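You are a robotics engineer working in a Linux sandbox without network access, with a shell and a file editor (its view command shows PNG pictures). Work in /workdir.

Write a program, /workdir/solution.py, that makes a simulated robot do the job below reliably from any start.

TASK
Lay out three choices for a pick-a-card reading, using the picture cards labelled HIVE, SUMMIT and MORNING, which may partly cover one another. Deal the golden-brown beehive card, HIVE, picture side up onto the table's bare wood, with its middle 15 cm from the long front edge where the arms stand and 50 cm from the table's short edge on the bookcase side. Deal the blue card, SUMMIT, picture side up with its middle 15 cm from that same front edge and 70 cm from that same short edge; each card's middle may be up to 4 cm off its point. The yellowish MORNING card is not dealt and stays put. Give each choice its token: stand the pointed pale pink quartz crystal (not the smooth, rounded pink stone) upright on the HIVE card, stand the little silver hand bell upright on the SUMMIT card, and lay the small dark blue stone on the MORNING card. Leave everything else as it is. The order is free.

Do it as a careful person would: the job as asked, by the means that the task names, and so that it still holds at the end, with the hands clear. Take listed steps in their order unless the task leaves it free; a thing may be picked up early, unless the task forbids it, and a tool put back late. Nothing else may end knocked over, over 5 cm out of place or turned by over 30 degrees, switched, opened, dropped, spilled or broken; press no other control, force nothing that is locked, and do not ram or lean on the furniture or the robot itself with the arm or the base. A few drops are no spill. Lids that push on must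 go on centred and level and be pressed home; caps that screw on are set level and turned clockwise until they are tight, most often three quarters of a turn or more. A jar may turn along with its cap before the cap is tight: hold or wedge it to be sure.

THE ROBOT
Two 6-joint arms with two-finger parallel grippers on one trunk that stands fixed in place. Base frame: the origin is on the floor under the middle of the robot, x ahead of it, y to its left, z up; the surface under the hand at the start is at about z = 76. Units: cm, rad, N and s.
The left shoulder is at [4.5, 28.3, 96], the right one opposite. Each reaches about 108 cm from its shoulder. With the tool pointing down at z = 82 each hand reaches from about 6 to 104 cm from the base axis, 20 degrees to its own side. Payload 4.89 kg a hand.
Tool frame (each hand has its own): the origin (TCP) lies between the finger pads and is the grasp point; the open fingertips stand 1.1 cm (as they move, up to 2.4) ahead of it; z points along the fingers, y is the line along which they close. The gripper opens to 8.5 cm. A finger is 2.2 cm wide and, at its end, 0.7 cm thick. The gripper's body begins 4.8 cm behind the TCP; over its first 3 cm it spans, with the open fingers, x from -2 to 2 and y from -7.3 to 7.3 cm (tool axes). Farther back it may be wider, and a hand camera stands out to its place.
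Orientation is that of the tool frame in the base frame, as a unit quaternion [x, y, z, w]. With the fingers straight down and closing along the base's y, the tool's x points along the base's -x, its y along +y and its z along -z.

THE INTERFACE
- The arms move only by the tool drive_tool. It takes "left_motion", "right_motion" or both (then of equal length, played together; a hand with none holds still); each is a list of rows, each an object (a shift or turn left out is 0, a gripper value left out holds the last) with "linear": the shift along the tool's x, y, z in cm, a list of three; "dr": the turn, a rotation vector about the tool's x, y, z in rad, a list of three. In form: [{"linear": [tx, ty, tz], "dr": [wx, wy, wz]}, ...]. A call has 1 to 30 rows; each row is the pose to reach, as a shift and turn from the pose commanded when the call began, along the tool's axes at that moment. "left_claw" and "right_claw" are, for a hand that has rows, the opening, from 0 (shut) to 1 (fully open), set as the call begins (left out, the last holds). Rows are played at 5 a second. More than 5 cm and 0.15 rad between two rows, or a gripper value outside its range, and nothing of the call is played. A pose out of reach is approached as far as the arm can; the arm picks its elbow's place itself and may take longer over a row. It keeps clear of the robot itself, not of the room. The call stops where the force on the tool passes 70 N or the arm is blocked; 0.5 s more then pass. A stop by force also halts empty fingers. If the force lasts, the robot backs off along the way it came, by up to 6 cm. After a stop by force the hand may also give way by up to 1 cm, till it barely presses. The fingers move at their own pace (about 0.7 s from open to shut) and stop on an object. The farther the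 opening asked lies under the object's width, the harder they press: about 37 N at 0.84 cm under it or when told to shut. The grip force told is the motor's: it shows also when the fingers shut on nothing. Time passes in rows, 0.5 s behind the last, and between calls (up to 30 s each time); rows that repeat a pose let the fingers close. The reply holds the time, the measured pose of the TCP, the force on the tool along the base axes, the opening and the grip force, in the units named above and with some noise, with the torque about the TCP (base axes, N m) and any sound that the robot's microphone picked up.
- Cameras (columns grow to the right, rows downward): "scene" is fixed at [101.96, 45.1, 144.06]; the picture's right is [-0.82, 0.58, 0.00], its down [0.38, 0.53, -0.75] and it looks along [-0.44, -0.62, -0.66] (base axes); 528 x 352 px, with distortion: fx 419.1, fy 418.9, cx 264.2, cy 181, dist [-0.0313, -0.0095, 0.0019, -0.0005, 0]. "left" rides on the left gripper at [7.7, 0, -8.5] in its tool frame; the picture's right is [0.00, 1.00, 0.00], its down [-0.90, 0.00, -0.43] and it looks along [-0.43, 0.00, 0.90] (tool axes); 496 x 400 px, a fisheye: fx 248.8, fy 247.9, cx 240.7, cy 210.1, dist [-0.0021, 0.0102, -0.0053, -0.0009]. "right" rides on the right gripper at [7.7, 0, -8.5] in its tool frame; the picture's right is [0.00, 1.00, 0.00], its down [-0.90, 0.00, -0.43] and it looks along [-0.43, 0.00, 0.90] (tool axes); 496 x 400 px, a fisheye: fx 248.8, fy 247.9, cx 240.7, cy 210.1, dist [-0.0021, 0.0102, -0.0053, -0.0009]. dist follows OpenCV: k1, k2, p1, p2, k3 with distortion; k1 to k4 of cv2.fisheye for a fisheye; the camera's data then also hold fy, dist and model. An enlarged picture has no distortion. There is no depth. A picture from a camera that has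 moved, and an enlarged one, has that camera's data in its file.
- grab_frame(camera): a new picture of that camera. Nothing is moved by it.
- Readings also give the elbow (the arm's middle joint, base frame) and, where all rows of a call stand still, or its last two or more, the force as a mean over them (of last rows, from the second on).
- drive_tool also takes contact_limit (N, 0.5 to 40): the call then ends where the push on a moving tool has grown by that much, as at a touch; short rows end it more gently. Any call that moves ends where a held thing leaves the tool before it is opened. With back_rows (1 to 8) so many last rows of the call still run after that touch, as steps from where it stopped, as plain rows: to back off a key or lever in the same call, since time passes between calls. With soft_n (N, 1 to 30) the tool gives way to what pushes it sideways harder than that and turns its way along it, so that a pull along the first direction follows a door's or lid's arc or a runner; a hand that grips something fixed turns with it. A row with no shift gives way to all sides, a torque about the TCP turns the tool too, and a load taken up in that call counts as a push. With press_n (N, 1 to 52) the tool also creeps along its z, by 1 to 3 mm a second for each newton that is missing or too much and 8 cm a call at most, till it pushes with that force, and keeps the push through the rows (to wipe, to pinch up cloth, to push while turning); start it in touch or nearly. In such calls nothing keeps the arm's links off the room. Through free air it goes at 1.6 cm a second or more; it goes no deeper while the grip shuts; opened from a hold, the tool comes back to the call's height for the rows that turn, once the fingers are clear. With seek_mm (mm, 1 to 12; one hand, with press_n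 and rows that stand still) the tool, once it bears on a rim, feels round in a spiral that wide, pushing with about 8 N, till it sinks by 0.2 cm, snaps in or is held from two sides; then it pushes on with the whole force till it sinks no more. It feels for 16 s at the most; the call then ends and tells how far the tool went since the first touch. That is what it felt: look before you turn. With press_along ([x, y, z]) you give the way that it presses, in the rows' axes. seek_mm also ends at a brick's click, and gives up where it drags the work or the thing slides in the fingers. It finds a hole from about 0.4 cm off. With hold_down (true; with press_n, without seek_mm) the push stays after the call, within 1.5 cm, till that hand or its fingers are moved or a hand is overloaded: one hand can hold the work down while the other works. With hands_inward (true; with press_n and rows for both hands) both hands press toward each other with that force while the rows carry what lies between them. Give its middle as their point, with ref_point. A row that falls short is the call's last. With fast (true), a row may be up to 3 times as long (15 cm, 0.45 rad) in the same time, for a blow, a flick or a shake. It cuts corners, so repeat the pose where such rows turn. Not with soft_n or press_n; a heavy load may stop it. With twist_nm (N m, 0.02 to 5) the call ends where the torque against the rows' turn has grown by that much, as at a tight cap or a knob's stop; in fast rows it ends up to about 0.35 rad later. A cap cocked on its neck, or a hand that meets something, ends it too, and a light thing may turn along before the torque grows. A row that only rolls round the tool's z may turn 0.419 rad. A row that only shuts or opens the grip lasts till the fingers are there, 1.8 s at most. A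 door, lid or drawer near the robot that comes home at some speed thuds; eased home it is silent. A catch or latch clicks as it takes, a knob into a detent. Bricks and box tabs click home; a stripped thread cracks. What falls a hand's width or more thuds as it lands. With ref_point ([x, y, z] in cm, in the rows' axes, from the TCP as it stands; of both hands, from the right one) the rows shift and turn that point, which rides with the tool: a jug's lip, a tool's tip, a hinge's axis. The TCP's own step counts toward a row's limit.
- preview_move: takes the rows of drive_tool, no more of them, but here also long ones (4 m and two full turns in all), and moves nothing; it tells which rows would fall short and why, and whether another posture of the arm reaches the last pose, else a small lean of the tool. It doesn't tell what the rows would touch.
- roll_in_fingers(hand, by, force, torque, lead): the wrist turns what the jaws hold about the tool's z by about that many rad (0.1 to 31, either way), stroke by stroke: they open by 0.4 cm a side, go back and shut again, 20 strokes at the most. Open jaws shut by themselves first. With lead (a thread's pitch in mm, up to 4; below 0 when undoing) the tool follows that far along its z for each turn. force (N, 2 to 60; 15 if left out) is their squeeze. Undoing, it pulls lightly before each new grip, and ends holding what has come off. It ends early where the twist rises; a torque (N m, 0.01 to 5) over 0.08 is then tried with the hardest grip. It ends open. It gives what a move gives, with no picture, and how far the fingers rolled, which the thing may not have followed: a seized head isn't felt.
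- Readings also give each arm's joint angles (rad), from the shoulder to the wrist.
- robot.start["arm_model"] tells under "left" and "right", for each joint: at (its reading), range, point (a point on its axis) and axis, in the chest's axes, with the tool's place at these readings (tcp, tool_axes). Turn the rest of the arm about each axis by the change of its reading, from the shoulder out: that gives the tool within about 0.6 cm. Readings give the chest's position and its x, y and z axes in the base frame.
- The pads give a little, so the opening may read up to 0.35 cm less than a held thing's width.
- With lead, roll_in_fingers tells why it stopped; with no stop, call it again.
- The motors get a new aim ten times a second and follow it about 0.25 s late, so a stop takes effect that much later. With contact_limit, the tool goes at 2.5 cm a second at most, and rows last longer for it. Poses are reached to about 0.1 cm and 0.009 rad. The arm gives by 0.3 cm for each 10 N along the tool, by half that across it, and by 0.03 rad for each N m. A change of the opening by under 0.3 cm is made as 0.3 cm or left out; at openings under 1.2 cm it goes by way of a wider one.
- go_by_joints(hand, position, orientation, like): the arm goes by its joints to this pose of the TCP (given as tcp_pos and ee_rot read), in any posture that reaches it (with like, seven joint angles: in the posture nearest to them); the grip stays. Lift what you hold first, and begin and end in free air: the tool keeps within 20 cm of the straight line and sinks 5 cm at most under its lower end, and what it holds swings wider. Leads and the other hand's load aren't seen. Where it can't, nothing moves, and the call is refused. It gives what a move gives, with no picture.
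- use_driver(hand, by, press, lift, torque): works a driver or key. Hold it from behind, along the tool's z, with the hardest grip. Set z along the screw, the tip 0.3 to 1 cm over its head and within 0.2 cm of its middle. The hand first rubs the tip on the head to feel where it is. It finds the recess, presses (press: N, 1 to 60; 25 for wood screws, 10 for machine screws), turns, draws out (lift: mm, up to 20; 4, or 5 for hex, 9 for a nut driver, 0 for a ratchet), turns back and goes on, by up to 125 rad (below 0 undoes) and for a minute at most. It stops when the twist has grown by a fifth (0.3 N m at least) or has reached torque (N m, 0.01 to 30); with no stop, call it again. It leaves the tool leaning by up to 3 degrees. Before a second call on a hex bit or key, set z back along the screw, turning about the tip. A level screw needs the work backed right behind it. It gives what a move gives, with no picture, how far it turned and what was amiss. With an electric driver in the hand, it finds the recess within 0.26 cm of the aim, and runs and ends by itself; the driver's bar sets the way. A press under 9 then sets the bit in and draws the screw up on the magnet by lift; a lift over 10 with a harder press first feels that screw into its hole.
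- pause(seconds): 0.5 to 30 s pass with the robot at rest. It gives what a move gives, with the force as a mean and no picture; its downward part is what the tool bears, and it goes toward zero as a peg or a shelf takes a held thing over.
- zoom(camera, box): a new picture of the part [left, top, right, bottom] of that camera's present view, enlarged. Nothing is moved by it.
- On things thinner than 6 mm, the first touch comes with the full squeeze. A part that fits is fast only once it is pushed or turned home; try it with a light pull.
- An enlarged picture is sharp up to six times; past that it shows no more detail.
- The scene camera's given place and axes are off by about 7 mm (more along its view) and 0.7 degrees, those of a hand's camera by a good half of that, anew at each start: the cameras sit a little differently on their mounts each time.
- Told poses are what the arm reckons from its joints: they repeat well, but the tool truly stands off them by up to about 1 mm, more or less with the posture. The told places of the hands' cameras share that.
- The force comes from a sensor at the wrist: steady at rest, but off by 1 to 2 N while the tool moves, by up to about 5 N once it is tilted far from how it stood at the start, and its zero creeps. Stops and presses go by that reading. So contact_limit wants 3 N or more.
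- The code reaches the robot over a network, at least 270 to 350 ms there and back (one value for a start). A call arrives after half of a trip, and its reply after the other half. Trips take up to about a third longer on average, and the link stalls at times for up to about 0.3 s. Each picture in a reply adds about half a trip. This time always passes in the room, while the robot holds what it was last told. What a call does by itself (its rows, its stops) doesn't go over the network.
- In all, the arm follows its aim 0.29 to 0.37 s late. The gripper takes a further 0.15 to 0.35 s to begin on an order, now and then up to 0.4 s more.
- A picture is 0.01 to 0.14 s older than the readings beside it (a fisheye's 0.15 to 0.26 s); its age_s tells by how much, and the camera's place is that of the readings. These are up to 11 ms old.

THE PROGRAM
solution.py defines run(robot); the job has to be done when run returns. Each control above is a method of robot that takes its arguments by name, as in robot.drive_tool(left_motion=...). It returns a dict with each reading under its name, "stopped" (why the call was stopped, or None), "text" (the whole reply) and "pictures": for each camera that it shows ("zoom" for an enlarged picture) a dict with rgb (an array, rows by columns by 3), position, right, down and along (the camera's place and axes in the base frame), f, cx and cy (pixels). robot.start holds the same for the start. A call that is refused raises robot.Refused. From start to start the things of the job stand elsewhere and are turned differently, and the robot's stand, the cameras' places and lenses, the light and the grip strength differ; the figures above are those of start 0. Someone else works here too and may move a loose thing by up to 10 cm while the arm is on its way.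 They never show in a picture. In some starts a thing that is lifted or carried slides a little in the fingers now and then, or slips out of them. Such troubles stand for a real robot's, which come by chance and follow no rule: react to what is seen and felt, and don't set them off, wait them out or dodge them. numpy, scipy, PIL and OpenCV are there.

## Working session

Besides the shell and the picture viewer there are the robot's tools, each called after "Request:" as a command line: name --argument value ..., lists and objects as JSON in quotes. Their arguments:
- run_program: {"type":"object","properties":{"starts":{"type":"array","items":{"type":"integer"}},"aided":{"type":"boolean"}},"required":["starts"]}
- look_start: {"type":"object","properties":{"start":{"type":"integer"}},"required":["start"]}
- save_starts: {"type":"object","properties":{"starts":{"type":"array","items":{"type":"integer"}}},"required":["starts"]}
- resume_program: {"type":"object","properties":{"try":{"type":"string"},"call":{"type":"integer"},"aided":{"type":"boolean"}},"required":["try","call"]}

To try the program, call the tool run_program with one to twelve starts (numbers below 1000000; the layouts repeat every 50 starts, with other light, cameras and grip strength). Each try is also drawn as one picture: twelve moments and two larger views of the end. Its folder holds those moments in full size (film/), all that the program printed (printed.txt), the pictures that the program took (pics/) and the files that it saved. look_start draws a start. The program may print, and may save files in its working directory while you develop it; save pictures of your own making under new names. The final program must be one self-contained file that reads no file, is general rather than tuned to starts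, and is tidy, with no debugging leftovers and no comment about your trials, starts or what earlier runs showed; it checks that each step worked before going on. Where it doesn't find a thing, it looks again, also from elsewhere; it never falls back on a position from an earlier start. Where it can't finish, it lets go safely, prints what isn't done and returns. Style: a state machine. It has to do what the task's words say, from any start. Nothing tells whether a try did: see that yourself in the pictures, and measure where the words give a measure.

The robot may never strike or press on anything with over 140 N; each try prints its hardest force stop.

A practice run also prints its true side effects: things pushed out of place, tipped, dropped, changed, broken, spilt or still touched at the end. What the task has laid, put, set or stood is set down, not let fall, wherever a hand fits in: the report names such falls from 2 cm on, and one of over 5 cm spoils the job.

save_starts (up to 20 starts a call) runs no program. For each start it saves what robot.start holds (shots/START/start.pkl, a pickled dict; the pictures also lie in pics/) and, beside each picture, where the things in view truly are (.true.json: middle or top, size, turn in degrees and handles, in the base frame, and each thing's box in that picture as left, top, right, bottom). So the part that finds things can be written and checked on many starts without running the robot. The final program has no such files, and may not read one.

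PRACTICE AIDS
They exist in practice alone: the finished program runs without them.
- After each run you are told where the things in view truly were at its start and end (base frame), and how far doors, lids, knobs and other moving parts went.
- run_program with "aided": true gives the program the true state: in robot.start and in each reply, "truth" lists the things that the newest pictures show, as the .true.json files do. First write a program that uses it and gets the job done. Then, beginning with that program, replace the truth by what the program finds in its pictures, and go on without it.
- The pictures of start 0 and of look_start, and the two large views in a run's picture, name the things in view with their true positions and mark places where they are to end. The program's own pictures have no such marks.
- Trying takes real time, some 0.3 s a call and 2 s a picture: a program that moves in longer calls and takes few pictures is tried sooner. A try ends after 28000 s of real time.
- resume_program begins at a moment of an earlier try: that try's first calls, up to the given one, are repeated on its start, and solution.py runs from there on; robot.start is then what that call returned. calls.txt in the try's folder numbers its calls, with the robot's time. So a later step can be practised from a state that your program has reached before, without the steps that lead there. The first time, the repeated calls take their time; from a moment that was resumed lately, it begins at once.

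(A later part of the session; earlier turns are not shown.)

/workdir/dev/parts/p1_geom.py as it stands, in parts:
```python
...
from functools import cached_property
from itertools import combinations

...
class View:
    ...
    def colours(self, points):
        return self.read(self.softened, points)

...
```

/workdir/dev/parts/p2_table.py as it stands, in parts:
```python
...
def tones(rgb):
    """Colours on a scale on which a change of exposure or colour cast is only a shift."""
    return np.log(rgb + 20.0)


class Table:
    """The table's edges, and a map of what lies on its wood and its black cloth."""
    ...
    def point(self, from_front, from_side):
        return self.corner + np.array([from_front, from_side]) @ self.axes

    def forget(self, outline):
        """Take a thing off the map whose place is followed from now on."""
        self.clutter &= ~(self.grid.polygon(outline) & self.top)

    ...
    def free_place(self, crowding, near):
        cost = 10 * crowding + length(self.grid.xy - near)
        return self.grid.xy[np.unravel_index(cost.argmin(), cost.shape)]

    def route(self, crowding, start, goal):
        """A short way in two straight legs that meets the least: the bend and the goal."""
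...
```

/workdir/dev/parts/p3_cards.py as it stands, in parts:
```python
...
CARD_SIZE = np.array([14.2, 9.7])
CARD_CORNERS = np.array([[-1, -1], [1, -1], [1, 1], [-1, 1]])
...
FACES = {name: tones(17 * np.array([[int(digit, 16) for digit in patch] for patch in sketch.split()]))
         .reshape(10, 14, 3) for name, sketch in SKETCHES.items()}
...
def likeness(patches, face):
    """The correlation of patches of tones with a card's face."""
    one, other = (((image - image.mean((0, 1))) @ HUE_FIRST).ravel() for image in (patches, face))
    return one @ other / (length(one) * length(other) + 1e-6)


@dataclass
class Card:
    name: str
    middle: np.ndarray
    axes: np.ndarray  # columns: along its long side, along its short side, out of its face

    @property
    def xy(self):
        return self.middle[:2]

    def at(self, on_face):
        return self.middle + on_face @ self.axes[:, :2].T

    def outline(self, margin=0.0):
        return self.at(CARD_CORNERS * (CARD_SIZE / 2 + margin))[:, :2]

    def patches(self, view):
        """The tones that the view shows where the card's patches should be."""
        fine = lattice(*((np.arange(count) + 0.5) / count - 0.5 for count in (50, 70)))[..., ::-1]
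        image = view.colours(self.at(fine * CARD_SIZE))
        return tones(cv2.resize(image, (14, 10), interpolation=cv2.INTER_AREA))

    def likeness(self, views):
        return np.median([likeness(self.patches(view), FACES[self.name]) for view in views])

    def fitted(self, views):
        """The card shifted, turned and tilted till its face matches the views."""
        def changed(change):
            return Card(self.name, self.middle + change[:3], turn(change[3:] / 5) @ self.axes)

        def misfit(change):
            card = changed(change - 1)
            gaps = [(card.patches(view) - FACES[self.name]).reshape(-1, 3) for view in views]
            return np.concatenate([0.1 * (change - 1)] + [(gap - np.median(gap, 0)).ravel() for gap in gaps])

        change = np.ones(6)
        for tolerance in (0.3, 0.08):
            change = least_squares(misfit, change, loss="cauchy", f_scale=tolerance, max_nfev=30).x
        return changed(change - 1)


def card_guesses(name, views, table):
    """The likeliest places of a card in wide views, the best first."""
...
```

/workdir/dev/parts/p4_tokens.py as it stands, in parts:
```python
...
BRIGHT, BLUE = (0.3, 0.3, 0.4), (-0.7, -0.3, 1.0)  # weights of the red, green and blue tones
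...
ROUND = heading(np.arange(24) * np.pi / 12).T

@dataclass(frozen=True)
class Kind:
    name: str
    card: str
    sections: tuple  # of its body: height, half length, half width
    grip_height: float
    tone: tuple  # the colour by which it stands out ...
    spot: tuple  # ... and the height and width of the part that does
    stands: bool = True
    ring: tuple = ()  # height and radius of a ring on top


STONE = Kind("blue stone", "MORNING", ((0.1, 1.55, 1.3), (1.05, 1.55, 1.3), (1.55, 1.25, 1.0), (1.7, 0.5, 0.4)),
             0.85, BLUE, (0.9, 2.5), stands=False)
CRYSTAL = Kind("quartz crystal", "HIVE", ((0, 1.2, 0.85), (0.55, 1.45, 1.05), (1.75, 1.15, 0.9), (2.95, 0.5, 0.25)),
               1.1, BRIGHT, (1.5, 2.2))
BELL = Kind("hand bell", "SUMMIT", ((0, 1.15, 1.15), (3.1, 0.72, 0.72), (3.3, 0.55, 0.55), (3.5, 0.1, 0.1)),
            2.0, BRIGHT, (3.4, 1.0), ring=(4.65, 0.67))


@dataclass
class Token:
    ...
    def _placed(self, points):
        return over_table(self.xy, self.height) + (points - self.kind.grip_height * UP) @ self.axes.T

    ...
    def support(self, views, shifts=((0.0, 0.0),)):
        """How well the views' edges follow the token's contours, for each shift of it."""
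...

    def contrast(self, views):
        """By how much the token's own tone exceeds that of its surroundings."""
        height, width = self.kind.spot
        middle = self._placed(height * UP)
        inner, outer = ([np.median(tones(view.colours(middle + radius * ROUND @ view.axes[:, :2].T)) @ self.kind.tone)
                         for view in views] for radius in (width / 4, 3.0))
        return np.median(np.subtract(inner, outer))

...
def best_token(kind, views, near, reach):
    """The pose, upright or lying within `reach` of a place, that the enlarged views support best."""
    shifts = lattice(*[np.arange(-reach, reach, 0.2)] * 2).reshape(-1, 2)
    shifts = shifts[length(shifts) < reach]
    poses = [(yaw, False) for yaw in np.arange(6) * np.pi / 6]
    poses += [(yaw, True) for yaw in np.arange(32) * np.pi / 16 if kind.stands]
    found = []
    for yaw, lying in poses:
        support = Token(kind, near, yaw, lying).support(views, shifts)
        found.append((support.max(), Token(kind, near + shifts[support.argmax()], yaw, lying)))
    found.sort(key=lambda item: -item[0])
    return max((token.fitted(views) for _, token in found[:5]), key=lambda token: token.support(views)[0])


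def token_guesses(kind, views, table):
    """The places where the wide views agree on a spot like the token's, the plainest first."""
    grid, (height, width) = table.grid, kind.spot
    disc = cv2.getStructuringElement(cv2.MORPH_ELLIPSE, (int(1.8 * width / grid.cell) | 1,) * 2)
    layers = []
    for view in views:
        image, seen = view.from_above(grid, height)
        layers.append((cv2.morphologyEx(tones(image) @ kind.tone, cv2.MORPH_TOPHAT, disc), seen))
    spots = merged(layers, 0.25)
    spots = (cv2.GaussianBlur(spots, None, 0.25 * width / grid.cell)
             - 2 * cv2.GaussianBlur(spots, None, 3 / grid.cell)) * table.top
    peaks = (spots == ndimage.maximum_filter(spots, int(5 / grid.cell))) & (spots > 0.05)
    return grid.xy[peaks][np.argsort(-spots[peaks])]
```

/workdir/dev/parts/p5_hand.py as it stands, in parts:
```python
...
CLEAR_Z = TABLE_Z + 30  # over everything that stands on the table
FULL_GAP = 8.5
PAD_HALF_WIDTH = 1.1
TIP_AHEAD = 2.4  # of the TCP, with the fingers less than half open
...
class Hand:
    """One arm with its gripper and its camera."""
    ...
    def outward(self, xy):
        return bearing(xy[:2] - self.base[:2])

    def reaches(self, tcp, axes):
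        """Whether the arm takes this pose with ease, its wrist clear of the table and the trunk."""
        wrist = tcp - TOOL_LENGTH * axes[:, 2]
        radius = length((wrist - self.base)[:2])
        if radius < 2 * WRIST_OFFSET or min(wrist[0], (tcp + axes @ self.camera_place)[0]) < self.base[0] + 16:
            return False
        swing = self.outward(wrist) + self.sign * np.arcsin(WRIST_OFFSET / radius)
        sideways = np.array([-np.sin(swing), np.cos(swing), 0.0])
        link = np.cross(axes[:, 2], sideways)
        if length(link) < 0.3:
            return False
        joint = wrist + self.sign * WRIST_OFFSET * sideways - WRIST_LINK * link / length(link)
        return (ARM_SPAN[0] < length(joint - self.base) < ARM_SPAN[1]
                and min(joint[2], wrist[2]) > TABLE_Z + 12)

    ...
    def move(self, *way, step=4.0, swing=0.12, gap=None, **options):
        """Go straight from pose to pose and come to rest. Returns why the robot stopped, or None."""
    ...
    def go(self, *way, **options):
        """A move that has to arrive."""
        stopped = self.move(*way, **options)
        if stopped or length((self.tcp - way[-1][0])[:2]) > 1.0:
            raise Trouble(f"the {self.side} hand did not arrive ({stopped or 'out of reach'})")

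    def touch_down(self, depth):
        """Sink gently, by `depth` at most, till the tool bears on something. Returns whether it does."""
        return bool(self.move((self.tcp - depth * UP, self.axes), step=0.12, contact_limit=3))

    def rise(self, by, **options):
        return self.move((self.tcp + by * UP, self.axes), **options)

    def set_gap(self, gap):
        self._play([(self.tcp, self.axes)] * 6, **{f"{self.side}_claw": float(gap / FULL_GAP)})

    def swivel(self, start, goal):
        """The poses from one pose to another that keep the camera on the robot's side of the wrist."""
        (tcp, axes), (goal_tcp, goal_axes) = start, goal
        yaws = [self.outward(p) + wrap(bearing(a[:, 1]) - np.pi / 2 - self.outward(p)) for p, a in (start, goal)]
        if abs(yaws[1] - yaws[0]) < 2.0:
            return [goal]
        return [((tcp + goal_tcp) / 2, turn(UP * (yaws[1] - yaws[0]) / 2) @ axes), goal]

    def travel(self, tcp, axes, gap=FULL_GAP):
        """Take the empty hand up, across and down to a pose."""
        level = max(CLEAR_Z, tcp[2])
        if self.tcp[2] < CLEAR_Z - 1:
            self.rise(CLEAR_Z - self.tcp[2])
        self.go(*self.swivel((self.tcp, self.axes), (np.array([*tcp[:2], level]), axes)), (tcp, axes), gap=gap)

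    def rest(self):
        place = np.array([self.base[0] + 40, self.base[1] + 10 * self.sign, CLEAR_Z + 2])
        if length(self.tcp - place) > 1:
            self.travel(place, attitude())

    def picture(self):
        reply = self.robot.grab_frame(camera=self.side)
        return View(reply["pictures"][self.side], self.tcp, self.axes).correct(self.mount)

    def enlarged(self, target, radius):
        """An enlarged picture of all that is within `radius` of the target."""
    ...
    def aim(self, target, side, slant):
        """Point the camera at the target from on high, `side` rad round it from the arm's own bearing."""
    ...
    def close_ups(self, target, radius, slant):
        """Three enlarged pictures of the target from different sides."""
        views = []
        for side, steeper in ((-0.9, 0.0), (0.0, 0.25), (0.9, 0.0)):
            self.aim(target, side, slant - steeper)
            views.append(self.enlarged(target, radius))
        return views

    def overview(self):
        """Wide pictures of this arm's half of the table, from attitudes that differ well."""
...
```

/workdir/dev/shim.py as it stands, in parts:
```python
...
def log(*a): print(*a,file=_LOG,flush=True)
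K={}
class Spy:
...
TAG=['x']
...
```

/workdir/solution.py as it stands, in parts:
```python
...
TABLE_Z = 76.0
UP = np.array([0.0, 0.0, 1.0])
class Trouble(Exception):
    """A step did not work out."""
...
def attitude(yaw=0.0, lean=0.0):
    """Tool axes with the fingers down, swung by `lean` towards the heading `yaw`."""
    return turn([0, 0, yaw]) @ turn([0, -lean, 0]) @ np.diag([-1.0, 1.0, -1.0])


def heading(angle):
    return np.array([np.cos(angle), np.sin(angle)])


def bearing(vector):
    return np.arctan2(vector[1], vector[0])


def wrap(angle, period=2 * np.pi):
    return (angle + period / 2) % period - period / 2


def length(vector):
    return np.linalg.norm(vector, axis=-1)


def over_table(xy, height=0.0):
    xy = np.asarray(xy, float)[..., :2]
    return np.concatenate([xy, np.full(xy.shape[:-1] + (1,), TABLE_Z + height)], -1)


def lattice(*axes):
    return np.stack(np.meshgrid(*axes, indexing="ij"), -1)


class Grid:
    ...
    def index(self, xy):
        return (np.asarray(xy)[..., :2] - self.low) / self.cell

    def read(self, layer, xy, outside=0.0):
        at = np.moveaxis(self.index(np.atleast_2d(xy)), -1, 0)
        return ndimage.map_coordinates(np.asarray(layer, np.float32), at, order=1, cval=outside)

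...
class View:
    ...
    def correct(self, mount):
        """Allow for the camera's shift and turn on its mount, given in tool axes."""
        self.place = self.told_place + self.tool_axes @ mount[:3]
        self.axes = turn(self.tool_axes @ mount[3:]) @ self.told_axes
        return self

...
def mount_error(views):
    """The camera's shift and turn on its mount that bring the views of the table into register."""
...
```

```bash
cd /workdir/dev && python - <<'E'
p='parts/p4_tokens.py'; s=open(p).read()
a=s.index('@dataclass(frozen=True)'); b=s.index('\n\n@dataclass\nclass Token')
s=s[:a]+'''@dataclass(frozen=True)
class Kind:
    name: str
    sections: tuple  # of its body: height, half length, half width
    grip_height: float
    tone: tuple  # by which it stands out from afar
    spot: tuple  # height and width of the part that stands out
    hue: tuple  # of that part: its red and its blue tone less the green one
    least_merit: float  # of a fit that is believed
    stands: bool = True
    ring: tuple = ()  # height and radius of a ring on top


STONE = Kind("blue stone", ((0.1, 1.55, 1.3), (1.05, 1.55, 1.3), (1.55, 1.25, 1.0), (1.7, 0.5, 0.4)),
             grip_height=0.85, tone=BLUE, spot=(0.9, 2.5), hue=(0.02, 0.22), least_merit=0.45, stands=False)
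CRYSTAL = Kind("quartz crystal", ((0, 1.2, 0.85), (0.55, 1.45, 1.05), (1.75, 1.15, 0.9), (2.95, 0.5, 0.25)),
               grip_height=1.1, tone=BRIGHT, spot=(1.9, 2.2), hue=(0.1, -0.11), least_merit=0.5)
BELL = Kind("hand bell", ((0, 1.15, 1.15), (3.1, 0.72, 0.72), (3.3, 0.55, 0.55), (3.5, 0.1, 0.1)),
            grip_height=2.1, tone=BRIGHT, spot=(3.3, 1.0), hue=(0.16, -0.18), least_merit=0.3, ring=(4.65, 0.67))
KINDS = (STONE, CRYSTAL, BELL)
'''+s[b:]
a=s.index('    def contrast'); b=s.index('    def fitted')
s=s[:a]+'''    def merit(self, views):
        """How well the views agree with the token in shape and hue."""
        height, width = self.kind.spot
        spot = self._placed(height * UP)
        red, green, blue = np.median([tones(view.colours(spot + width / 4 * ROUND @ view.axes[:, :2].T))
                                      for view in views], (0, 1))
        return self.support(views)[0] - length(np.array([red, blue]) - green - self.kind.hue)

'''+s[b:]
a=s.index('        found.append((support.max()'); b=s.index('\n\ndef token_guesses')
s=s[:a]+'''        found.append(Token(kind, near + shifts[support.argmax()], yaw, lying))
    found.sort(key=lambda token: -token.merit(views))
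    return max((token.fitted(views) for token in found[:6]), key=lambda token: token.merit(views))
'''+s[b:]
s=s.replace('''    def outline(self, margin=0.0):
        return self.xy + ROUND * ((3.0 if self.lying else 1.6) + margin)
''','''    @property
    def spine(self):
        """Points along its axis from foot to top."""
        return self._placed(np.linspace(0, sum(self.kind.ring) or self.kind.sections[-1][0], 5)[:, None] * UP)

    def outline(self, margin=0.0):
        return self.xy + ROUND * ((3.0 if self.lying else 1.6) + margin)
''')
open(p,'w').write(s)

p='parts/p3_cards.py'; s=open(p).read()
s=s.replace('''    def patches(self, view):''','''    def holds(self, xy, inset=0.0):
        return np.all(np.abs((xy - self.xy) @ self.axes[:2, :2]) < CARD_SIZE / 2 - inset)

    def patches(self, view):''')
s=s.replace('''    def fitted(self, views):
        """The card shifted''','''    def free_corner(self, views, toward):
        """The corner with the most bare cloth around it; of equals, the one nearest to a place."""
        def cost(corner):
            fan = heading(bearing(corner) + np.linspace(-2.0, 2.0, 21)).T
            around = self.at(corner * CARD_SIZE / 2 + np.vstack([1.5 * fan, 2.5 * fan]))
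            brightness = np.mean([tones(view.colours(around)) for view in views])
            return brightness + 0.05 * length(self.at(corner * CARD_SIZE / 2)[:2] - toward)

        return min(CARD_CORNERS, key=cost)

    def fitted(self, views):
        """The card shifted''')
s=s.replace("card = changed(change - 1)","card = changed(change)").replace("[0.1 * (change - 1)]","[0.1 * change]").replace("change = np.ones(6)","change = np.zeros(6)").replace("return changed(change - 1)","return changed(change)")
open(p,'w').write(s)

p='parts/p2_table.py'; s=open(p).read()
s=s.replace('''    def forget(''','''    def on_wood(self, xy, inset=0.0):
        return (xy - self.corner) @ self.axes[0] < self.wood_depth - inset

    def forget(''')
open(p,'w').write(s)

p='parts/p5_hand.py'; s=open(p).read()
a=s.index('    def travel'); b=s.index('    def rest')
s=s[:a]+'''    def overhead(self, tcp, axes):
        """The pose on high over a pose, drawn in as far as the arm's reach demands."""
        above = np.array([*tcp[:2], max(CLEAR_Z, tcp[2])])
        easy = np.array([*(self.base[:2] + 60 * heading(self.outward(tcp))), above[2]])
        return next((place for place in np.linspace(above, easy, 12) if self.reaches(place, axes)), above), axes

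    def travel(self, tcp, axes, gap=FULL_GAP):
        """Take the empty hand up, across and down to a pose."""
        if self.tcp[2] < CLEAR_Z - 1:
            lifted = self.tcp + max(0.0, TABLE_Z + 10 - self.tcp[2]) * UP
            self.move((lifted, self.axes), self.overhead(self.tcp, self.axes), step=3.0)
        self.go(*self.swivel((self.tcp, self.axes), self.overhead(tcp, axes)), (tcp, axes), gap=gap)

'''+s[b:]
s=s.replace("self.base[1] + 10 * self.sign","self.base[1] + 16 * self.sign")
open(p,'w').write(s)
E
cat > parts/p6_carry.py <<'E'
# ---------------------------------------------------------------- planning a carry

TOKEN_GAP = 4.7
TIP_CLEARANCE = 0.28
CARRY_LIFT = 3.0
LEANS = (0.0, 0.15, 0.3, 0.45)
RIGHTING_LEANS = (0.6, -0.95)  # swinging from one to the other sets a lying token upright
# Balls (x, y, z, radius, in tool axes) that fill the fingers, the gripper, the camera and the wrist.
TOOL_BALLS = np.array([(0, side * y, z, radius) for side in (-1, 1) for y, z, radius in
                       ((2.6, 1.3, 1.1), (3.0, -1.0, 1.4), (4.3, -4.0, 2.0), (5.2, -6.5, 2.2))]
                      + [(0, 0, -8.5, 4.0), (7.7, 0, -9.5, 3.0), (0, 0, -15, 5.0), (0, 0, -24, 6.5)])


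@dataclass
class Carry:
    """How a token is taken, carried along a way and put down; attitudes are (yaw, lean)."""
    token: Token
    way: np.ndarray
    taken: tuple
    put: tuple

    @property
    def put_height(self):
        return self.token.height if self.put[1] == self.taken[1] else self.token.kind.grip_height

    @cached_property
    def hold(self):
        """The token's place between the pads, as deep as keeps the fingertips off the table."""
        spots = lattice(np.linspace(-0.6, 0.6, 13), [0], np.arange(1.8, 3.0, 0.04)).reshape(-1, 3)
        for height, (_, lean) in ((self.token.height, self.taken), (self.put_height, self.put)):
            up = attitude(0, lean)[2]
            spots = spots[height + TIP_AHEAD * up[2] - PAD_HALF_WIDTH * abs(up[0]) - spots @ up > TIP_CLEARANCE]
        return spots[length(spots - (0, 0, 1.0)).argmin()]

    def pose(self, xy, height, yaw, lean):
        axes = attitude(yaw, lean)
        return over_table(xy, height) - axes @ self.hold, axes

    @property
    def pick_pose(self):
        return self.pose(self.way[0], self.token.height, *self.taken)

    @property
    def put_pose(self):
        return self.pose(self.way[-1], self.put_height, *self.put)

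    @property
    def poses(self):
        """The lifted poses from the one place to the other."""
        changes = np.linspace((self.token.height, *self.taken), (self.put_height, *self.put), len(self.way))
        return [self.pose(xy, height + CARRY_LIFT, yaw, lean) for xy, (height, yaw, lean) in zip(self.way, changes)]


def carry_options(token, outward, goal_outward, room_to_right):
    """The attitudes (awkwardness, taken, put) in which a token can be moved."""
    if token.lying:
        for side in (1, -1):
            off = wrap(token.yaw + side * np.pi / 2 - outward)
            before, after = RIGHTING_LEANS[::side]
            for goal_off in np.arange(-2.0, 2.1, 0.4) if room_to_right and abs(off) < 2.4 else ():
                yield 0.3 * (off - goal_off) ** 2 - side, (outward + off, before), (goal_outward + goal_off, after)
            for lean, goal_off in product(LEANS, (-1.4, 1.4)) if abs(off) < 2.0 else ():
                yield (20 + 0.3 * (off - goal_off) ** 2 + 20 * (lean - 0.3 * np.cos(off)) ** 2,
                       (outward + off, lean), (goal_outward + goal_off, lean))
        return
    _, half_length, half_width = np.max(token.kind.sections, 0)
    for off, goal_off, lean in product(np.linspace(-1.35, 1.35, 19), np.linspace(-0.8, 0.8, 5), LEANS):
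        askew = wrap(outward + off - token.yaw, np.pi)
        yield (off ** 2 + goal_off ** 2 + 10 * (lean - 0.25) ** 2 + 12 * (half_length / half_width - 1) * askew ** 2,
               (outward + off, lean), (goal_outward + goal_off, lean))


def nearness(pose, others):
    """A cost that grows as the tool comes near to other tokens."""
    tcp, axes = pose
    middles = tcp + TOOL_BALLS[:, None, :3] @ axes.T
    room = [(length(middles - other.spine) - TOOL_BALLS[:, 3:]).min() - 1.3 for other in others]
    return sum(max(0.0, 2.0 - free) ** 3 for free in room)


def plan_carry(hand, table, token, goal, others):
    """The easiest carry to the goal that the arm can make clear of the other tokens.

    A fallen token is set upright on the way where it lies on the open wood; from elsewhere
    it is first laid at the goal.
    """
    crowding = table.crowding(token.outline(1.0), [other.outline(4.5) for other in others])
    bend, _ = table.route(crowding, token.xy, goal)
    way = np.vstack([np.linspace(token.xy, bend, 6, endpoint=False), np.linspace(bend, goal, 7)])
    options = carry_options(token, hand.outward(token.xy), hand.outward(goal), table.on_wood(token.xy))
    least, best = 40.0, None
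    for cost, taken, put in sorted(options):
        if cost >= least:
            break
        carry = Carry(token, way, taken, put)
        poses = [carry.pick_pose, carry.put_pose, *carry.poses]
        if all(hand.reaches(*pose) for pose in poses):
            cost += max(nearness(pose, others) for pose in poses)
            if cost < least:
                least, best = cost, carry
    if best is None:
        raise Trouble(f"the {token.kind.name} cannot be gripped where it is")
    return best


E
cat > parts/p7_scene.py <<'E'
# ---------------------------------------------------------------- keeping track of the things

LEAST_LIKENESS = 0.65


class Scene:
    """What is known of the table and its things. A thing in doubt is looked for when it is asked for."""

    def __init__(self, dealer, carrier):
        self.dealer, self.carrier = dealer, carrier
        self.cards, self.tokens, self.card_views = {}, {}, {}
        self.expected = {}  # by name, where a thing should be
        self.certain = set()
        self.overview = []
        for hand in (carrier, dealer):
            views = self.use(hand).overview()
            hand.mount = mount_error(views)
            self.overview += [view.correct(hand.mount) for view in views]
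        self.table = Table(self.overview)

    def use(self, hand):
        """Clear the way for a hand."""
        (self.dealer if hand is self.carrier else self.carrier).rest()
        return hand

    def doubt(self, name, expected=None):
        self.certain.discard(name)
        if expected is not None:
            self.expected[name] = expected

    def _overviews(self):
        """The wide views at hand, then new ones."""
        yield self.overview
        self.overview = self.use(self.dealer).overview() + self.use(self.carrier).overview()
        yield self.overview

    def _note(self, name, thing):
        self.certain.add(name)
        self.expected[name] = thing.xy
        self.table.forget(thing.outline(0.8))

    def _card_leads(self, name):
        """Guesses at a card, from the place where it should be and then from the whole table."""
        place = self.expected.get(name)
        if place is not None:
            self.use(self.dealer).aim(over_table(place), 0.0, 0.35)
            yield from card_guesses(name, [self.dealer.picture()], self.table)[:2]
        for views in self._overviews():
            yield from card_guesses(name, views, self.table)

    def card(self, name):
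        if name in self.certain:
            return self.cards[name]
        for guess in self._card_leads(name):
            if not self.dealer.is_near(guess.xy):
                continue
            views = self.use(self.dealer).close_ups(guess.middle, 12, 0.6)
            card = guess.fitted(views)
            if card.likeness(views) > LEAST_LIKENESS:
                self.cards[name], self.card_views[name] = card, views
                self._note(name, card)
                for other in FACES:
                    self.expected.setdefault(other, card.xy)  # one not yet seen may lie under this one
                return card
        raise Trouble(f"the {name} card was not found")

    def _token_leads(self, kind):
        """Places to search for a token, each with its radius, the likeliest first."""
        place = self.expected.get(kind.name)
        if place is not None:
            yield from ((place, 4.0), (place, 11.0))
        for views in self._overviews():
            guesses = [xy for xy in token_guesses(kind, views, self.table) if self.carrier.is_near(xy)]
            yield from ((xy, 4.0) for xy in guesses[:3])
        if place is not None:
            yield from ((place + 18 * way, 11.0) for way in ROUND[::4] if self.carrier.is_near(place + 18 * way))

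    def _examine(self, kind, place, radius):
        """The token if it shows within the radius of a place, else None."""
        views = self.use(self.carrier).close_ups(over_table(place, 2.0), radius + 3.5, 0.75)
        token = best_token(kind, views, place, radius)
        if radius > 4.0:
            return self._examine(kind, token.xy, 4.0) if token.merit(views) > 0.6 * kind.least_merit else None
        return token if token.merit(views) > kind.least_merit else None

    def token(self, kind):
        if kind.name in self.certain:
            return self.tokens[kind]
        for place, radius in self._token_leads(kind):
            token = self._examine(kind, place, radius)
            if token:
                self.tokens[kind] = token
                self._note(kind.name, token)
                return token
        raise Trouble(f"the {kind.name} was not found")


E
cat > parts/p8_job.py <<'E'
# ---------------------------------------------------------------- the job

ATTEMPTS = 5  # at one step, in one round
ROUNDS = 4  # through all steps; the last one only checks
HOVER = 7.0
PRESS_LEAN, PRESS_GAP, PRESS_FORCE = 0.3, 0.3, 3
CORNER_INSET = 1.15


class State(Enum):
    SURVEY = auto()
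    CHECK = auto()
    SLIDE_CARD = auto()
    PICK_TOKEN = auto()
    CARRY_TOKEN = auto()
    PUT_TOKEN = auto()
    RECOVER = auto()
    FINISH = auto()
    DONE = auto()


@dataclass(frozen=True)
class Spot:
    """Step: know where a token is, so that the cards and the hands can keep clear of it."""
    kind: Kind
    action = State.CHECK

    def __str__(self):
        return f"find the {self.kind.name}"

    def is_done(self, scene):
        return scene.token(self.kind) is not None


@dataclass(frozen=True)
class Draw:
    """Step: bring a card from the pile onto the wood, to a free place near a point."""
    card: str
    point: tuple  # from the front edge, from the short edge on the bookcase side
    action = State.SLIDE_CARD

    def __str__(self):
        return f"draw the {self.card} card onto the wood"

    def is_done(self, scene):
        return scene.table.on_wood(scene.card(self.card).xy, inset=4.0)


class Deal(Draw):
    """Step: bring a card to its point."""

    def __str__(self):
        return f"deal the {self.card} card to its point"

    def is_done(self, scene):
        given = any(scene.card(self.card).holds(token.xy) for token in scene.tokens.values())
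        return length(scene.card(self.card).xy - scene.table.point(*self.point)) < (3.0 if given else 1.5)


@dataclass(frozen=True)
class Give:
    """Step: put a token on a card."""
    kind: Kind
    card: str
    action = State.PICK_TOKEN

    def __str__(self):
        return f"{'stand' if self.kind.stands else 'lay'} the {self.kind.name} on the {self.card} card"

    def is_done(self, scene):
        card, token = scene.card(self.card), scene.token(self.kind)
        return card.holds(token.xy, inset=2.0) and not token.lying


# HIVE waits aside till SUMMIT has passed, and the stone leaves the wood before the cards are dealt.
STEPS = (Spot(STONE), Spot(CRYSTAL), Spot(BELL),
         Draw("HIVE", (18, 36)), Draw("SUMMIT", (18, 66)), Give(STONE, "MORNING"),
         Deal("SUMMIT", (15, 70)), Deal("HIVE", (15, 50)), Give(BELL, "SUMMIT"), Give(CRYSTAL, "HIVE"))


class Job:
    """The state machine: each state's method does its part and returns the next state."""

    def __init__(self, robot):
        self.robot = robot
        self.dealer, self.carrier = Hand(robot, "left"), Hand(robot, "right")
        self.scene = self.carry = None
        self.holding = False
        self.missed_at = None  # where the look before a grip last failed to show its token
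        self.agenda, self.undone = list(STEPS), set(STEPS)
        self.round, self.attempts, self.acted = 1, 0, False

    @property
    def step(self):
        return self.agenda[0]

    def run(self):
        state = State.SURVEY
        while state is not State.DONE:
            try:
                state = getattr(self, state.name.lower())()
            except (Trouble, self.robot.Refused) as trouble:
                print(f"{state.name}: {trouble}")
                state = State.RECOVER

    def survey(self):
        if self.attempts == ATTEMPTS:
            return State.FINISH
        self.attempts += 1
        self.scene = Scene(self.dealer, self.carrier)
        self.attempts = 0
        return State.CHECK

    def check(self):
        """Go on when the step is seen to be done. The job ends with a round that finds nothing to do."""
        if not self.agenda:
            if not self.acted:
                return State.FINISH
            self.agenda, self.round, self.acted = list(STEPS), self.round + 1, False
            self.scene.certain.clear()
        self.undone.add(self.step)
        if self.attempts <= ATTEMPTS:
            self.attempts += 3  # a search that fails counts for several attempts
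            done = self.step.is_done(self.scene)
            self.attempts -= 2
            if done:
                self.undone.remove(self.step)
            elif self.attempts <= ATTEMPTS and self.round < ROUNDS:
                self.acted = True
                return self.step.action
        self.agenda.pop(0)
        self.attempts = 0
        return State.CHECK

    def slide_card(self):
        """Press lightly on the card and slide it round the other things to its place."""
        scene, table = self.scene, self.scene.table
        card = scene.card(self.step.card)
        riders = [token for token in scene.tokens.values() if card.holds(token.xy)]
        others = [token.outline(1.0) for token in scene.tokens.values() if not card.holds(token.xy)]
        others += [other.outline() for other in scene.cards.values() if other is not card and table.on_wood(other.xy)]
        crowding = table.crowding(card.outline(0.5), others)
        goal = table.free_place(crowding, table.point(*self.step.point))
        spot = card.middle
        if riders or not table.on_wood(card.xy):
            # Pressed where it overlaps others, a card would take them along.
            corner = card.free_corner(scene.card_views[card.name], goal)
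            spot = card.at(corner * (CARD_SIZE / 2 - CORNER_INSET))
        hand = scene.use(self.dealer)
        yaw = hand.outward(spot)
        if spot is not card.middle:
            yaw += np.clip(wrap(bearing(card.middle - spot) - yaw, np.pi), -0.9, 0.9)
        axes = attitude(yaw, PRESS_LEAN)
        tcp = over_table(spot) - axes @ (PAD_HALF_WIDTH, 0, TIP_AHEAD)
        shifts = [np.append(xy - card.xy, 0) for xy in table.route(crowding, card.xy, goal)]

        scene.doubt(card.name)
        hand.travel(tcp + HOVER * UP, axes)
        if card.likeness([hand.picture()]) < 0.7 * LEAST_LIKENESS and self._first_miss(card.xy):
            raise Trouble(f"the {card.name} card is not where it was")
        if hand.move((tcp + (spot[2] - TABLE_Z + 1.2) * UP, axes), step=0.5, gap=PRESS_GAP, contact_limit=5):
            raise Trouble(f"the fingers met something over the {card.name} card")
        if not hand.touch_down(spot[2] - TABLE_Z + 2.0):
            raise Trouble(f"the fingers did not feel the {card.name} card")

        scene.doubt(card.name, goal)
        for token in riders:
            scene.doubt(token.kind.name, token.xy + goal - card.xy)
        start, press = hand.tcp, {"press_n": PRESS_FORCE, "press_along": (axes.T @ -UP).tolist()}
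        # Slowly at first, so that the fingers follow the card down from whatever it lay on.
        hand.go((start + shifts[0] * min(1.0, 8 / (length(shifts[0]) + 1e-6)), axes), step=0.14, **press)
        hand.go(*((start + shift + (hand.tcp - start) * UP, axes) for shift in shifts), step=0.6, **press)
        hand.rise(HOVER, step=0.7)
        return State.CHECK

    def _first_miss(self, xy):
        """Whether a thing is missed here for the first time; if not, a closer search has found it here since."""
        first = self.missed_at is None or length(xy - self.missed_at) > 0.5
        self.missed_at = xy
        return first

    def pick_token(self):
        scene, kind = self.scene, self.step.kind
        goal, token = scene.card(self.step.card).xy, scene.token(kind)
        hand = scene.use(self.carrier)
        others = [other for other in scene.tokens.values() if other is not token]
        self.carry = plan_carry(hand, scene.table, token, goal, others)
        tcp, axes = self.carry.pick_pose

        scene.doubt(kind.name)
        hand.travel(tcp + HOVER * UP, axes, gap=TOKEN_GAP)
        views = [hand.enlarged(over_table(token.xy, 2.0), 6.0)]
        seen = token.fitted(views)
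        if ((seen.merit(views) < 0.7 * kind.least_merit or length(seen.xy - token.xy) > 0.7)
                and self._first_miss(token.xy)):
            raise Trouble(f"the {kind.name} is not where it was")
        if hand.move((tcp, axes), step=0.5, contact_limit=4) and hand.tcp[2] > tcp[2] + 0.4:
            raise Trouble(f"the fingers met something on their way to the {kind.name}")
        hand.set_gap(0.0)
        self.holding = True
        if not 1.0 < hand.gap < 3.8:
            raise Trouble(f"the fingers did not close on the {kind.name}")
        return State.CARRY_TOKEN

    def carry_token(self):
        hand, name = self.carrier, self.step.kind.name
        lifted, *way = self.carry.poses
        stopped = hand.move(lifted, step=0.5) or hand.move(*way, step=1.2, swing=0.06)
        passed = self.carry.way[:length(self.carry.way - hand.tcp[:2]).argmin() + 1]
        self.scene.doubt(name, passed[np.abs(length(passed - hand.tcp[:2]) - 3.0).argmin()])
        if hand.gap < 0.15:
            raise Trouble(f"the {name} slipped from the fingers")
        if stopped or length(hand.tcp - way[-1][0]) > 1.5:
            raise Trouble(f"the {name} did not arrive ({stopped or 'out of reach'})")
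        return State.PUT_TOKEN

    def put_token(self):
        self.scene.doubt(self.step.kind.name, self.carry.way[-1])
        self._let_go()
        return State.CHECK

    def _let_go(self):
        """Lower what the fingers hold till it bears on something, and only then open them."""
        hand = self.carrier
        if hand.gap > 0.15:
            foot = (hand.tcp + hand.axes @ self.carry.hold)[2] - self.carry.put_height
            if hand.touch_down(foot - TABLE_Z + 1.5):
                hand.rise(0.1)
        hand.set_gap(TOKEN_GAP)
        self.holding = False
        hand.rise(HOVER, step=0.7)

    def recover(self):
        try:
            if self.holding:
                self._let_go()
        except self.robot.Refused as refusal:
            print(f"RECOVER: {refusal}")
            return State.FINISH
        return State.CHECK if self.scene else State.SURVEY

    def finish(self):
        for hand in (self.carrier, self.dealer):
            try:
                hand.rest()
            except (Trouble, self.robot.Refused) as trouble:
                print(f"FINISH: {trouble}")
        undone = [str(step) for step in STEPS if step in self.undone]
        print("Not done: " + "; ".join(undone) + "." if undone else "The reading is laid out.")
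        return State.DONE


def run(robot):
    Job(robot).run()
E
python - <<'E'
p='parts/p5_hand.py'; s=open(p).read()
s=s.replace('''    def reaches(self''','''    def is_near(self, xy):
        return length(xy - self.base[:2]) < 102 and xy[0] > self.base[0] + 22

    def reaches(self''')
open(p,'w').write(s)
E
cat >> shim.py <<'E'
def _wrap(cls,name,after):
    fn=getattr(cls,name) if cls else globals()[name]
    def f(*a,**k):
        r=fn(*a,**k); after(r,*a); return r
    setattr(cls,name,f) if cls else globals().__setitem__(name,f)
def _tag(name,t):
    fn=getattr(Scene,name)
    def f(s,x): TAG[0]=t(x); r=fn(s,x); TAG[0]='hover'; return r
    setattr(Scene,name,f)
_tag('card',lambda n:n.lower()); _tag('token',lambda k:k.name.split()[1]); TAG[0]='over'
_r=lambda x,n=1:np.round(x,n).tolist()
_wrap(None,'best_token',lambda t,k,V,near,reach:log('## tok',k.name.split()[1],_r(t.xy),'yaw',_r(t.yaw,2),'LYING' if t.lying else 'up','r',reach,'s %.2f m %.2f'%(t.support(V)[0],t.merit(V))))
_wrap(Card,'fitted',lambda c,_,V:log('## card',c.name,_r(c.middle),round(np.degrees(bearing(c.axes[:,0]))),'%.2f'%c.likeness(V)))
_wrap(Card,'likeness',lambda r,c,V:len(V)==1 and log('## hovercard',c.name,'%.2f'%r))
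_wrap(Token,'fitted',lambda t,o,V:len(V)==1 and log('## hovertok',t.kind.name.split()[1],'d %.2f m %.2f'%(length(t.xy-o.xy),t.merit(V))))
_wrap(Table,'route',lambda r,t,c,s,g:log('## route',_r(s),_r(r[0]),_r(g)))
_wrap(Table,'__init__',lambda r,t,V:log('## table',_r(t.corner,2),_r(t.axes[0],3),t.wood_depth,t.width))
_wrap(None,'plan_carry',lambda c,*a:log('## carry',_r(c.taken,2),_r(c.put,2),_r(c.hold,2),'near',_r(max(nearness(p,a[-1]) for p in [c.pick_pose,*c.poses]),2)))
_wrap(Hand,'touch_down',lambda r,h,d:log('## touch',r,_r(h.tcp[2]-76,2),'gap',h.gap))
_wrap(Hand,'set_gap',lambda r,h,g:g==0 and log('## grip',h.gap,_r(h.tcp[2]-76,2)))
_print=print
def print(*a): _print(*a); log('## PRINT',*a)
E
cat > build.sh <<'E'
#!/bin/sh
cd /workdir; cat dev/parts/p*.py "$@" > solution.py; python -m pyflakes solution.py 2>/dev/null | head; python -c "import runpy; runpy.run_path('solution.py')" && wc -l solution.py
E
chmod +x build.sh; ./build.sh dev/shim.py
```

```text
1263 solution.py
```

Request:
run_program --starts '[0]'

```text
start 0: the program crashed; ended at 7 s after 3 calls; force stops 0; side effects: none; picture: runs/011_start0/film.png
truly, at the start (base frame, cm): hive card middle [84.6, 8.1, 76.8], its own corners [[76.4, 10.7, 77.1], [79.2, 1.5, 76.3], [92.8, 5.5, 76.4], [90.0, 14.8, 77.1]], 100% lying open; bare table edge top [48.5, 0.0, 76.0], turned -90.0 degrees; summit card middle [85.9, 7.3, 76.6], its own corners [[79.9, 13.5, 77.2], [82.3, -0.5, 76.1], [91.9, 1.2, 76.1], [89.4, 15.1, 77.1]], 100% lying open; quartz crystal middle [73.0, -17.7, 77.5], turned -16.0 degrees; hand bell middle [91.4, -18.6, 78.8], turned -11.0 degrees; blue stone middle [45.4, -17.2, 76.8], turned -6.0 degrees; morning card middle [87.0, 5.1, 76.1], its own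 corners [[79.1, 8.6, 76.0], [80.9, -1.0, 76.1], [94.8, 1.6, 76.0], [93.1, 11.1, 76.0]], 100% lying open; bottle cap middle [90.1, 21.4, 83.5], turned -70.0 degrees; purple stone middle [72.5, 41.0, 77.0], turned 145.0 degrees; trust card middle [72.0, -42.6, 76.9], its own corners [[64.8, -37.9, 76.8], [65.0, -47.6, 76.8], [79.2, -47.3, 76.9], [79.0, -37.6, 76.9]], 100% lying open; moss card middle [72.0, -42.5, 76.8], its own corners [[64.8, -37.8, 76.8], [65.0, -47.5, 76.8], [79.2, -47.2, 76.8], [79.0, -37.5, 76.8]], 100% lying open; rain card middle [71.5, 40.9, 76.1], its own corners [[64.1, 45.3, 76.1], [64.7, 35.6, 76.1], [78.9, 36.6, 76.1], [78.2, 46.3, 76.1]], 100% lying open; shelter card middle [71.4, 41.1, 76.2], its own corners [[64.0, 45.5, 76.1], [64.6, 35.8, 76.1], [78.8, 36.7, 76.1], [78.2, 46.4, 76.1]], 100% lying open; ember card middle [71.9, -42.5, 76.5], its own corners [[64.7, -37.8, 76.4], [64.9, -47.5, 76.4], [79.1, -47.2, 76.5], [78.9, -37.5, 76.4]], 100% lying open; frost card middle [72.0, -42.5, 76.3], its own corners [[64.8, -37.7, 76.2], [65.0, -47.4, 76.2], [79.2, -47.2, 76.2], [79.0, -37.5, 76.2]], 100% lying open; bottle cap middle [92.2, 15.0, 83.5], turned -56.0 degrees
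truly, at the end (base frame, cm): hive card middle [84.6, 8.1, 76.8], its own corners [[76.4, 10.7, 77.1], [79.2, 1.5, 76.3], [92.8, 5.5, 76.4], [90.0, 14.8, 77.1]], 100% lying open; bare table edge top [48.5, 0.0, 76.0], turned -90.0 degrees; summit card middle [85.9, 7.3, 76.6], its own corners [[79.9, 13.5, 77.2], [82.3, -0.5, 76.1], [91.9, 1.2, 76.1], [89.4, 15.1, 77.1]], 100% lying open; quartz crystal middle [73.0, -17.7, 77.5], turned -16.0 degrees; hand bell middle [91.4, -18.6, 78.8], turned -11.0 degrees; blue stone middle [45.4, -17.2, 76.8], turned -6.0 degrees; morning card middle [87.0, 5.1, 76.1], its own corners [[79.1, 8.6, 76.0], [80.9, -1.0, 76.1], [94.8, 1.6, 76.0], [93.1, 11.1, 76.0]], 100% lying open; marbled listen card middle [72.5, -56.5, 76.1], its own corners [[64.9, -52.4, 76.0], [65.9, -62.1, 76.0], [80.1, -60.6, 76.0], [79.0, -51.0, 76.0]], 100% lying open; trust card middle [72.0, -42.6, 76.9], its own corners [[64.8, -37.9, 76.8], [65.0, -47.6, 76.8], [79.2, -47.3, 76.9], [79.0, -37.6, 76.9]], 100% lying open; moss card middle [72.0, -42.5, 76.8], its own corners [[64.8, -37.8, 76.8], [65.0, -47.5, 76.8], [79.2, -47.2, 76.8], [79.0, -37.5, 76.8]], 100% lying open; ember card middle [71.9, -42.5, 76.5], its own corners [[64.7, -37.8, 76.4], [64.9, -47.5, 76.4], [79.1, -47.2, 76.5], [78.9, -37.5, 76.4]], 100% lying open; frost card middle [72.0, -42.5, 76.3], its own corners [[64.8, -37.7, 76.2], [65.0, -47.4, 76.2], [79.2, -47.2, 76.2], [79.0, -37.5, 76.2]], 100% lying open; renewal card middle [71.9, 54.9, 76.2], its own corners [[65.2, 60.3, 76.1], [64.5, 50.6, 76.1], [78.6, 49.5, 76.1], [79.4, 59.2, 76.1]], 100% lying open; pink stone middle [73.0, 54.9, 77.0], turned -74.0 degrees; shelter card middle [71.4, 41.1, 76.2], its own corners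 [[64.0, 45.5, 76.1], [64.6, 35.8, 76.1], [78.8, 36.7, 76.1], [78.2, 46.4, 76.1]], 100% lying open; purple stone middle [72.5, 41.0, 77.0], turned 145.0 degrees
Traceback (most recent call last):
  File "solution.py", line 1210, in run
    Job(robot).run()
    ~~~~~~~~~~~~~~^^
  File "solution.py", line 1057, in run
    state = getattr(self, state.name.lower())()
  File "solution.py", line 1066, in survey
    self.scene = Scene(self.dealer, self.carrier)
                 ~~~~~^^^^^^^^^^^^^^^^^^^^^^^^^^^
  File "solution.py", line 875, in __init__
    views = self.use(hand).overview()
  File "solution.py", line 751, in overview
    views.append(self.picture())
                 ~~~~~~~~~~~~^^
  File "solution.py", line 1234, in f
    _pk.dump(d,open(f'v{self.robot.n:04d}_{self.side[0]}{fn.__name__[0]}_{TAG[0]}.pkl','wb')); return v
                       ^^^^^^^^^^^^^^^^^^
TypeError: unsupported format string passed to function.__format__
```

```bash
cd /workdir/dev && sed -i 's/from itertools import combinations/from itertools import combinations, product/' parts/p1_geom.py && cat >> shim.py <<'E'
def _cmp(r,s,name,thing):
    t=K.get(name.lower()+' card' if name.isupper() else name)
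    if t: log('## true',name,t['centre'],t.get('yaw'),t.get('tilt'),'err %.2f'%length(thing.xy-t['centre'][:2]))
_wrap(Scene,'_note',_cmp)
def run(robot): Job(Spy(robot)).run()
E
cat > names.py <<'E'
import dis,runpy,builtins,types,re
src=open('/workdir/solution.py').read(); g=runpy.run_path('/workdir/solution.py')
def walk(c):
    for i in dis.get_instructions(c):
        if i.opname=='LOAD_GLOBAL' and i.argval not in g and not hasattr(builtins,i.argval): print('undefined',i.argval,c.co_name)
    for k in c.co_consts:
        if isinstance(k,types.CodeType): walk(k)
walk(compile(src,'s','exec'))
E
sed -i 's#python -m pyflakes solution.py 2>/dev/null | head; python -c .*&&#python dev/names.py \&\&#' build.sh; ./build.sh dev/shim.py; wc -l parts/*; rm -rf ../runs/011*
```

```text
1268 solution.py
  228 parts/p1_geom.py
   94 parts/p2_table.py
  134 parts/p3_cards.py
  130 parts/p4_tokens.py
  168 parts/p5_hand.py
  105 parts/p6_carry.py
   97 parts/p7_scene.py
  254 parts/p8_job.py
 1210 total
```

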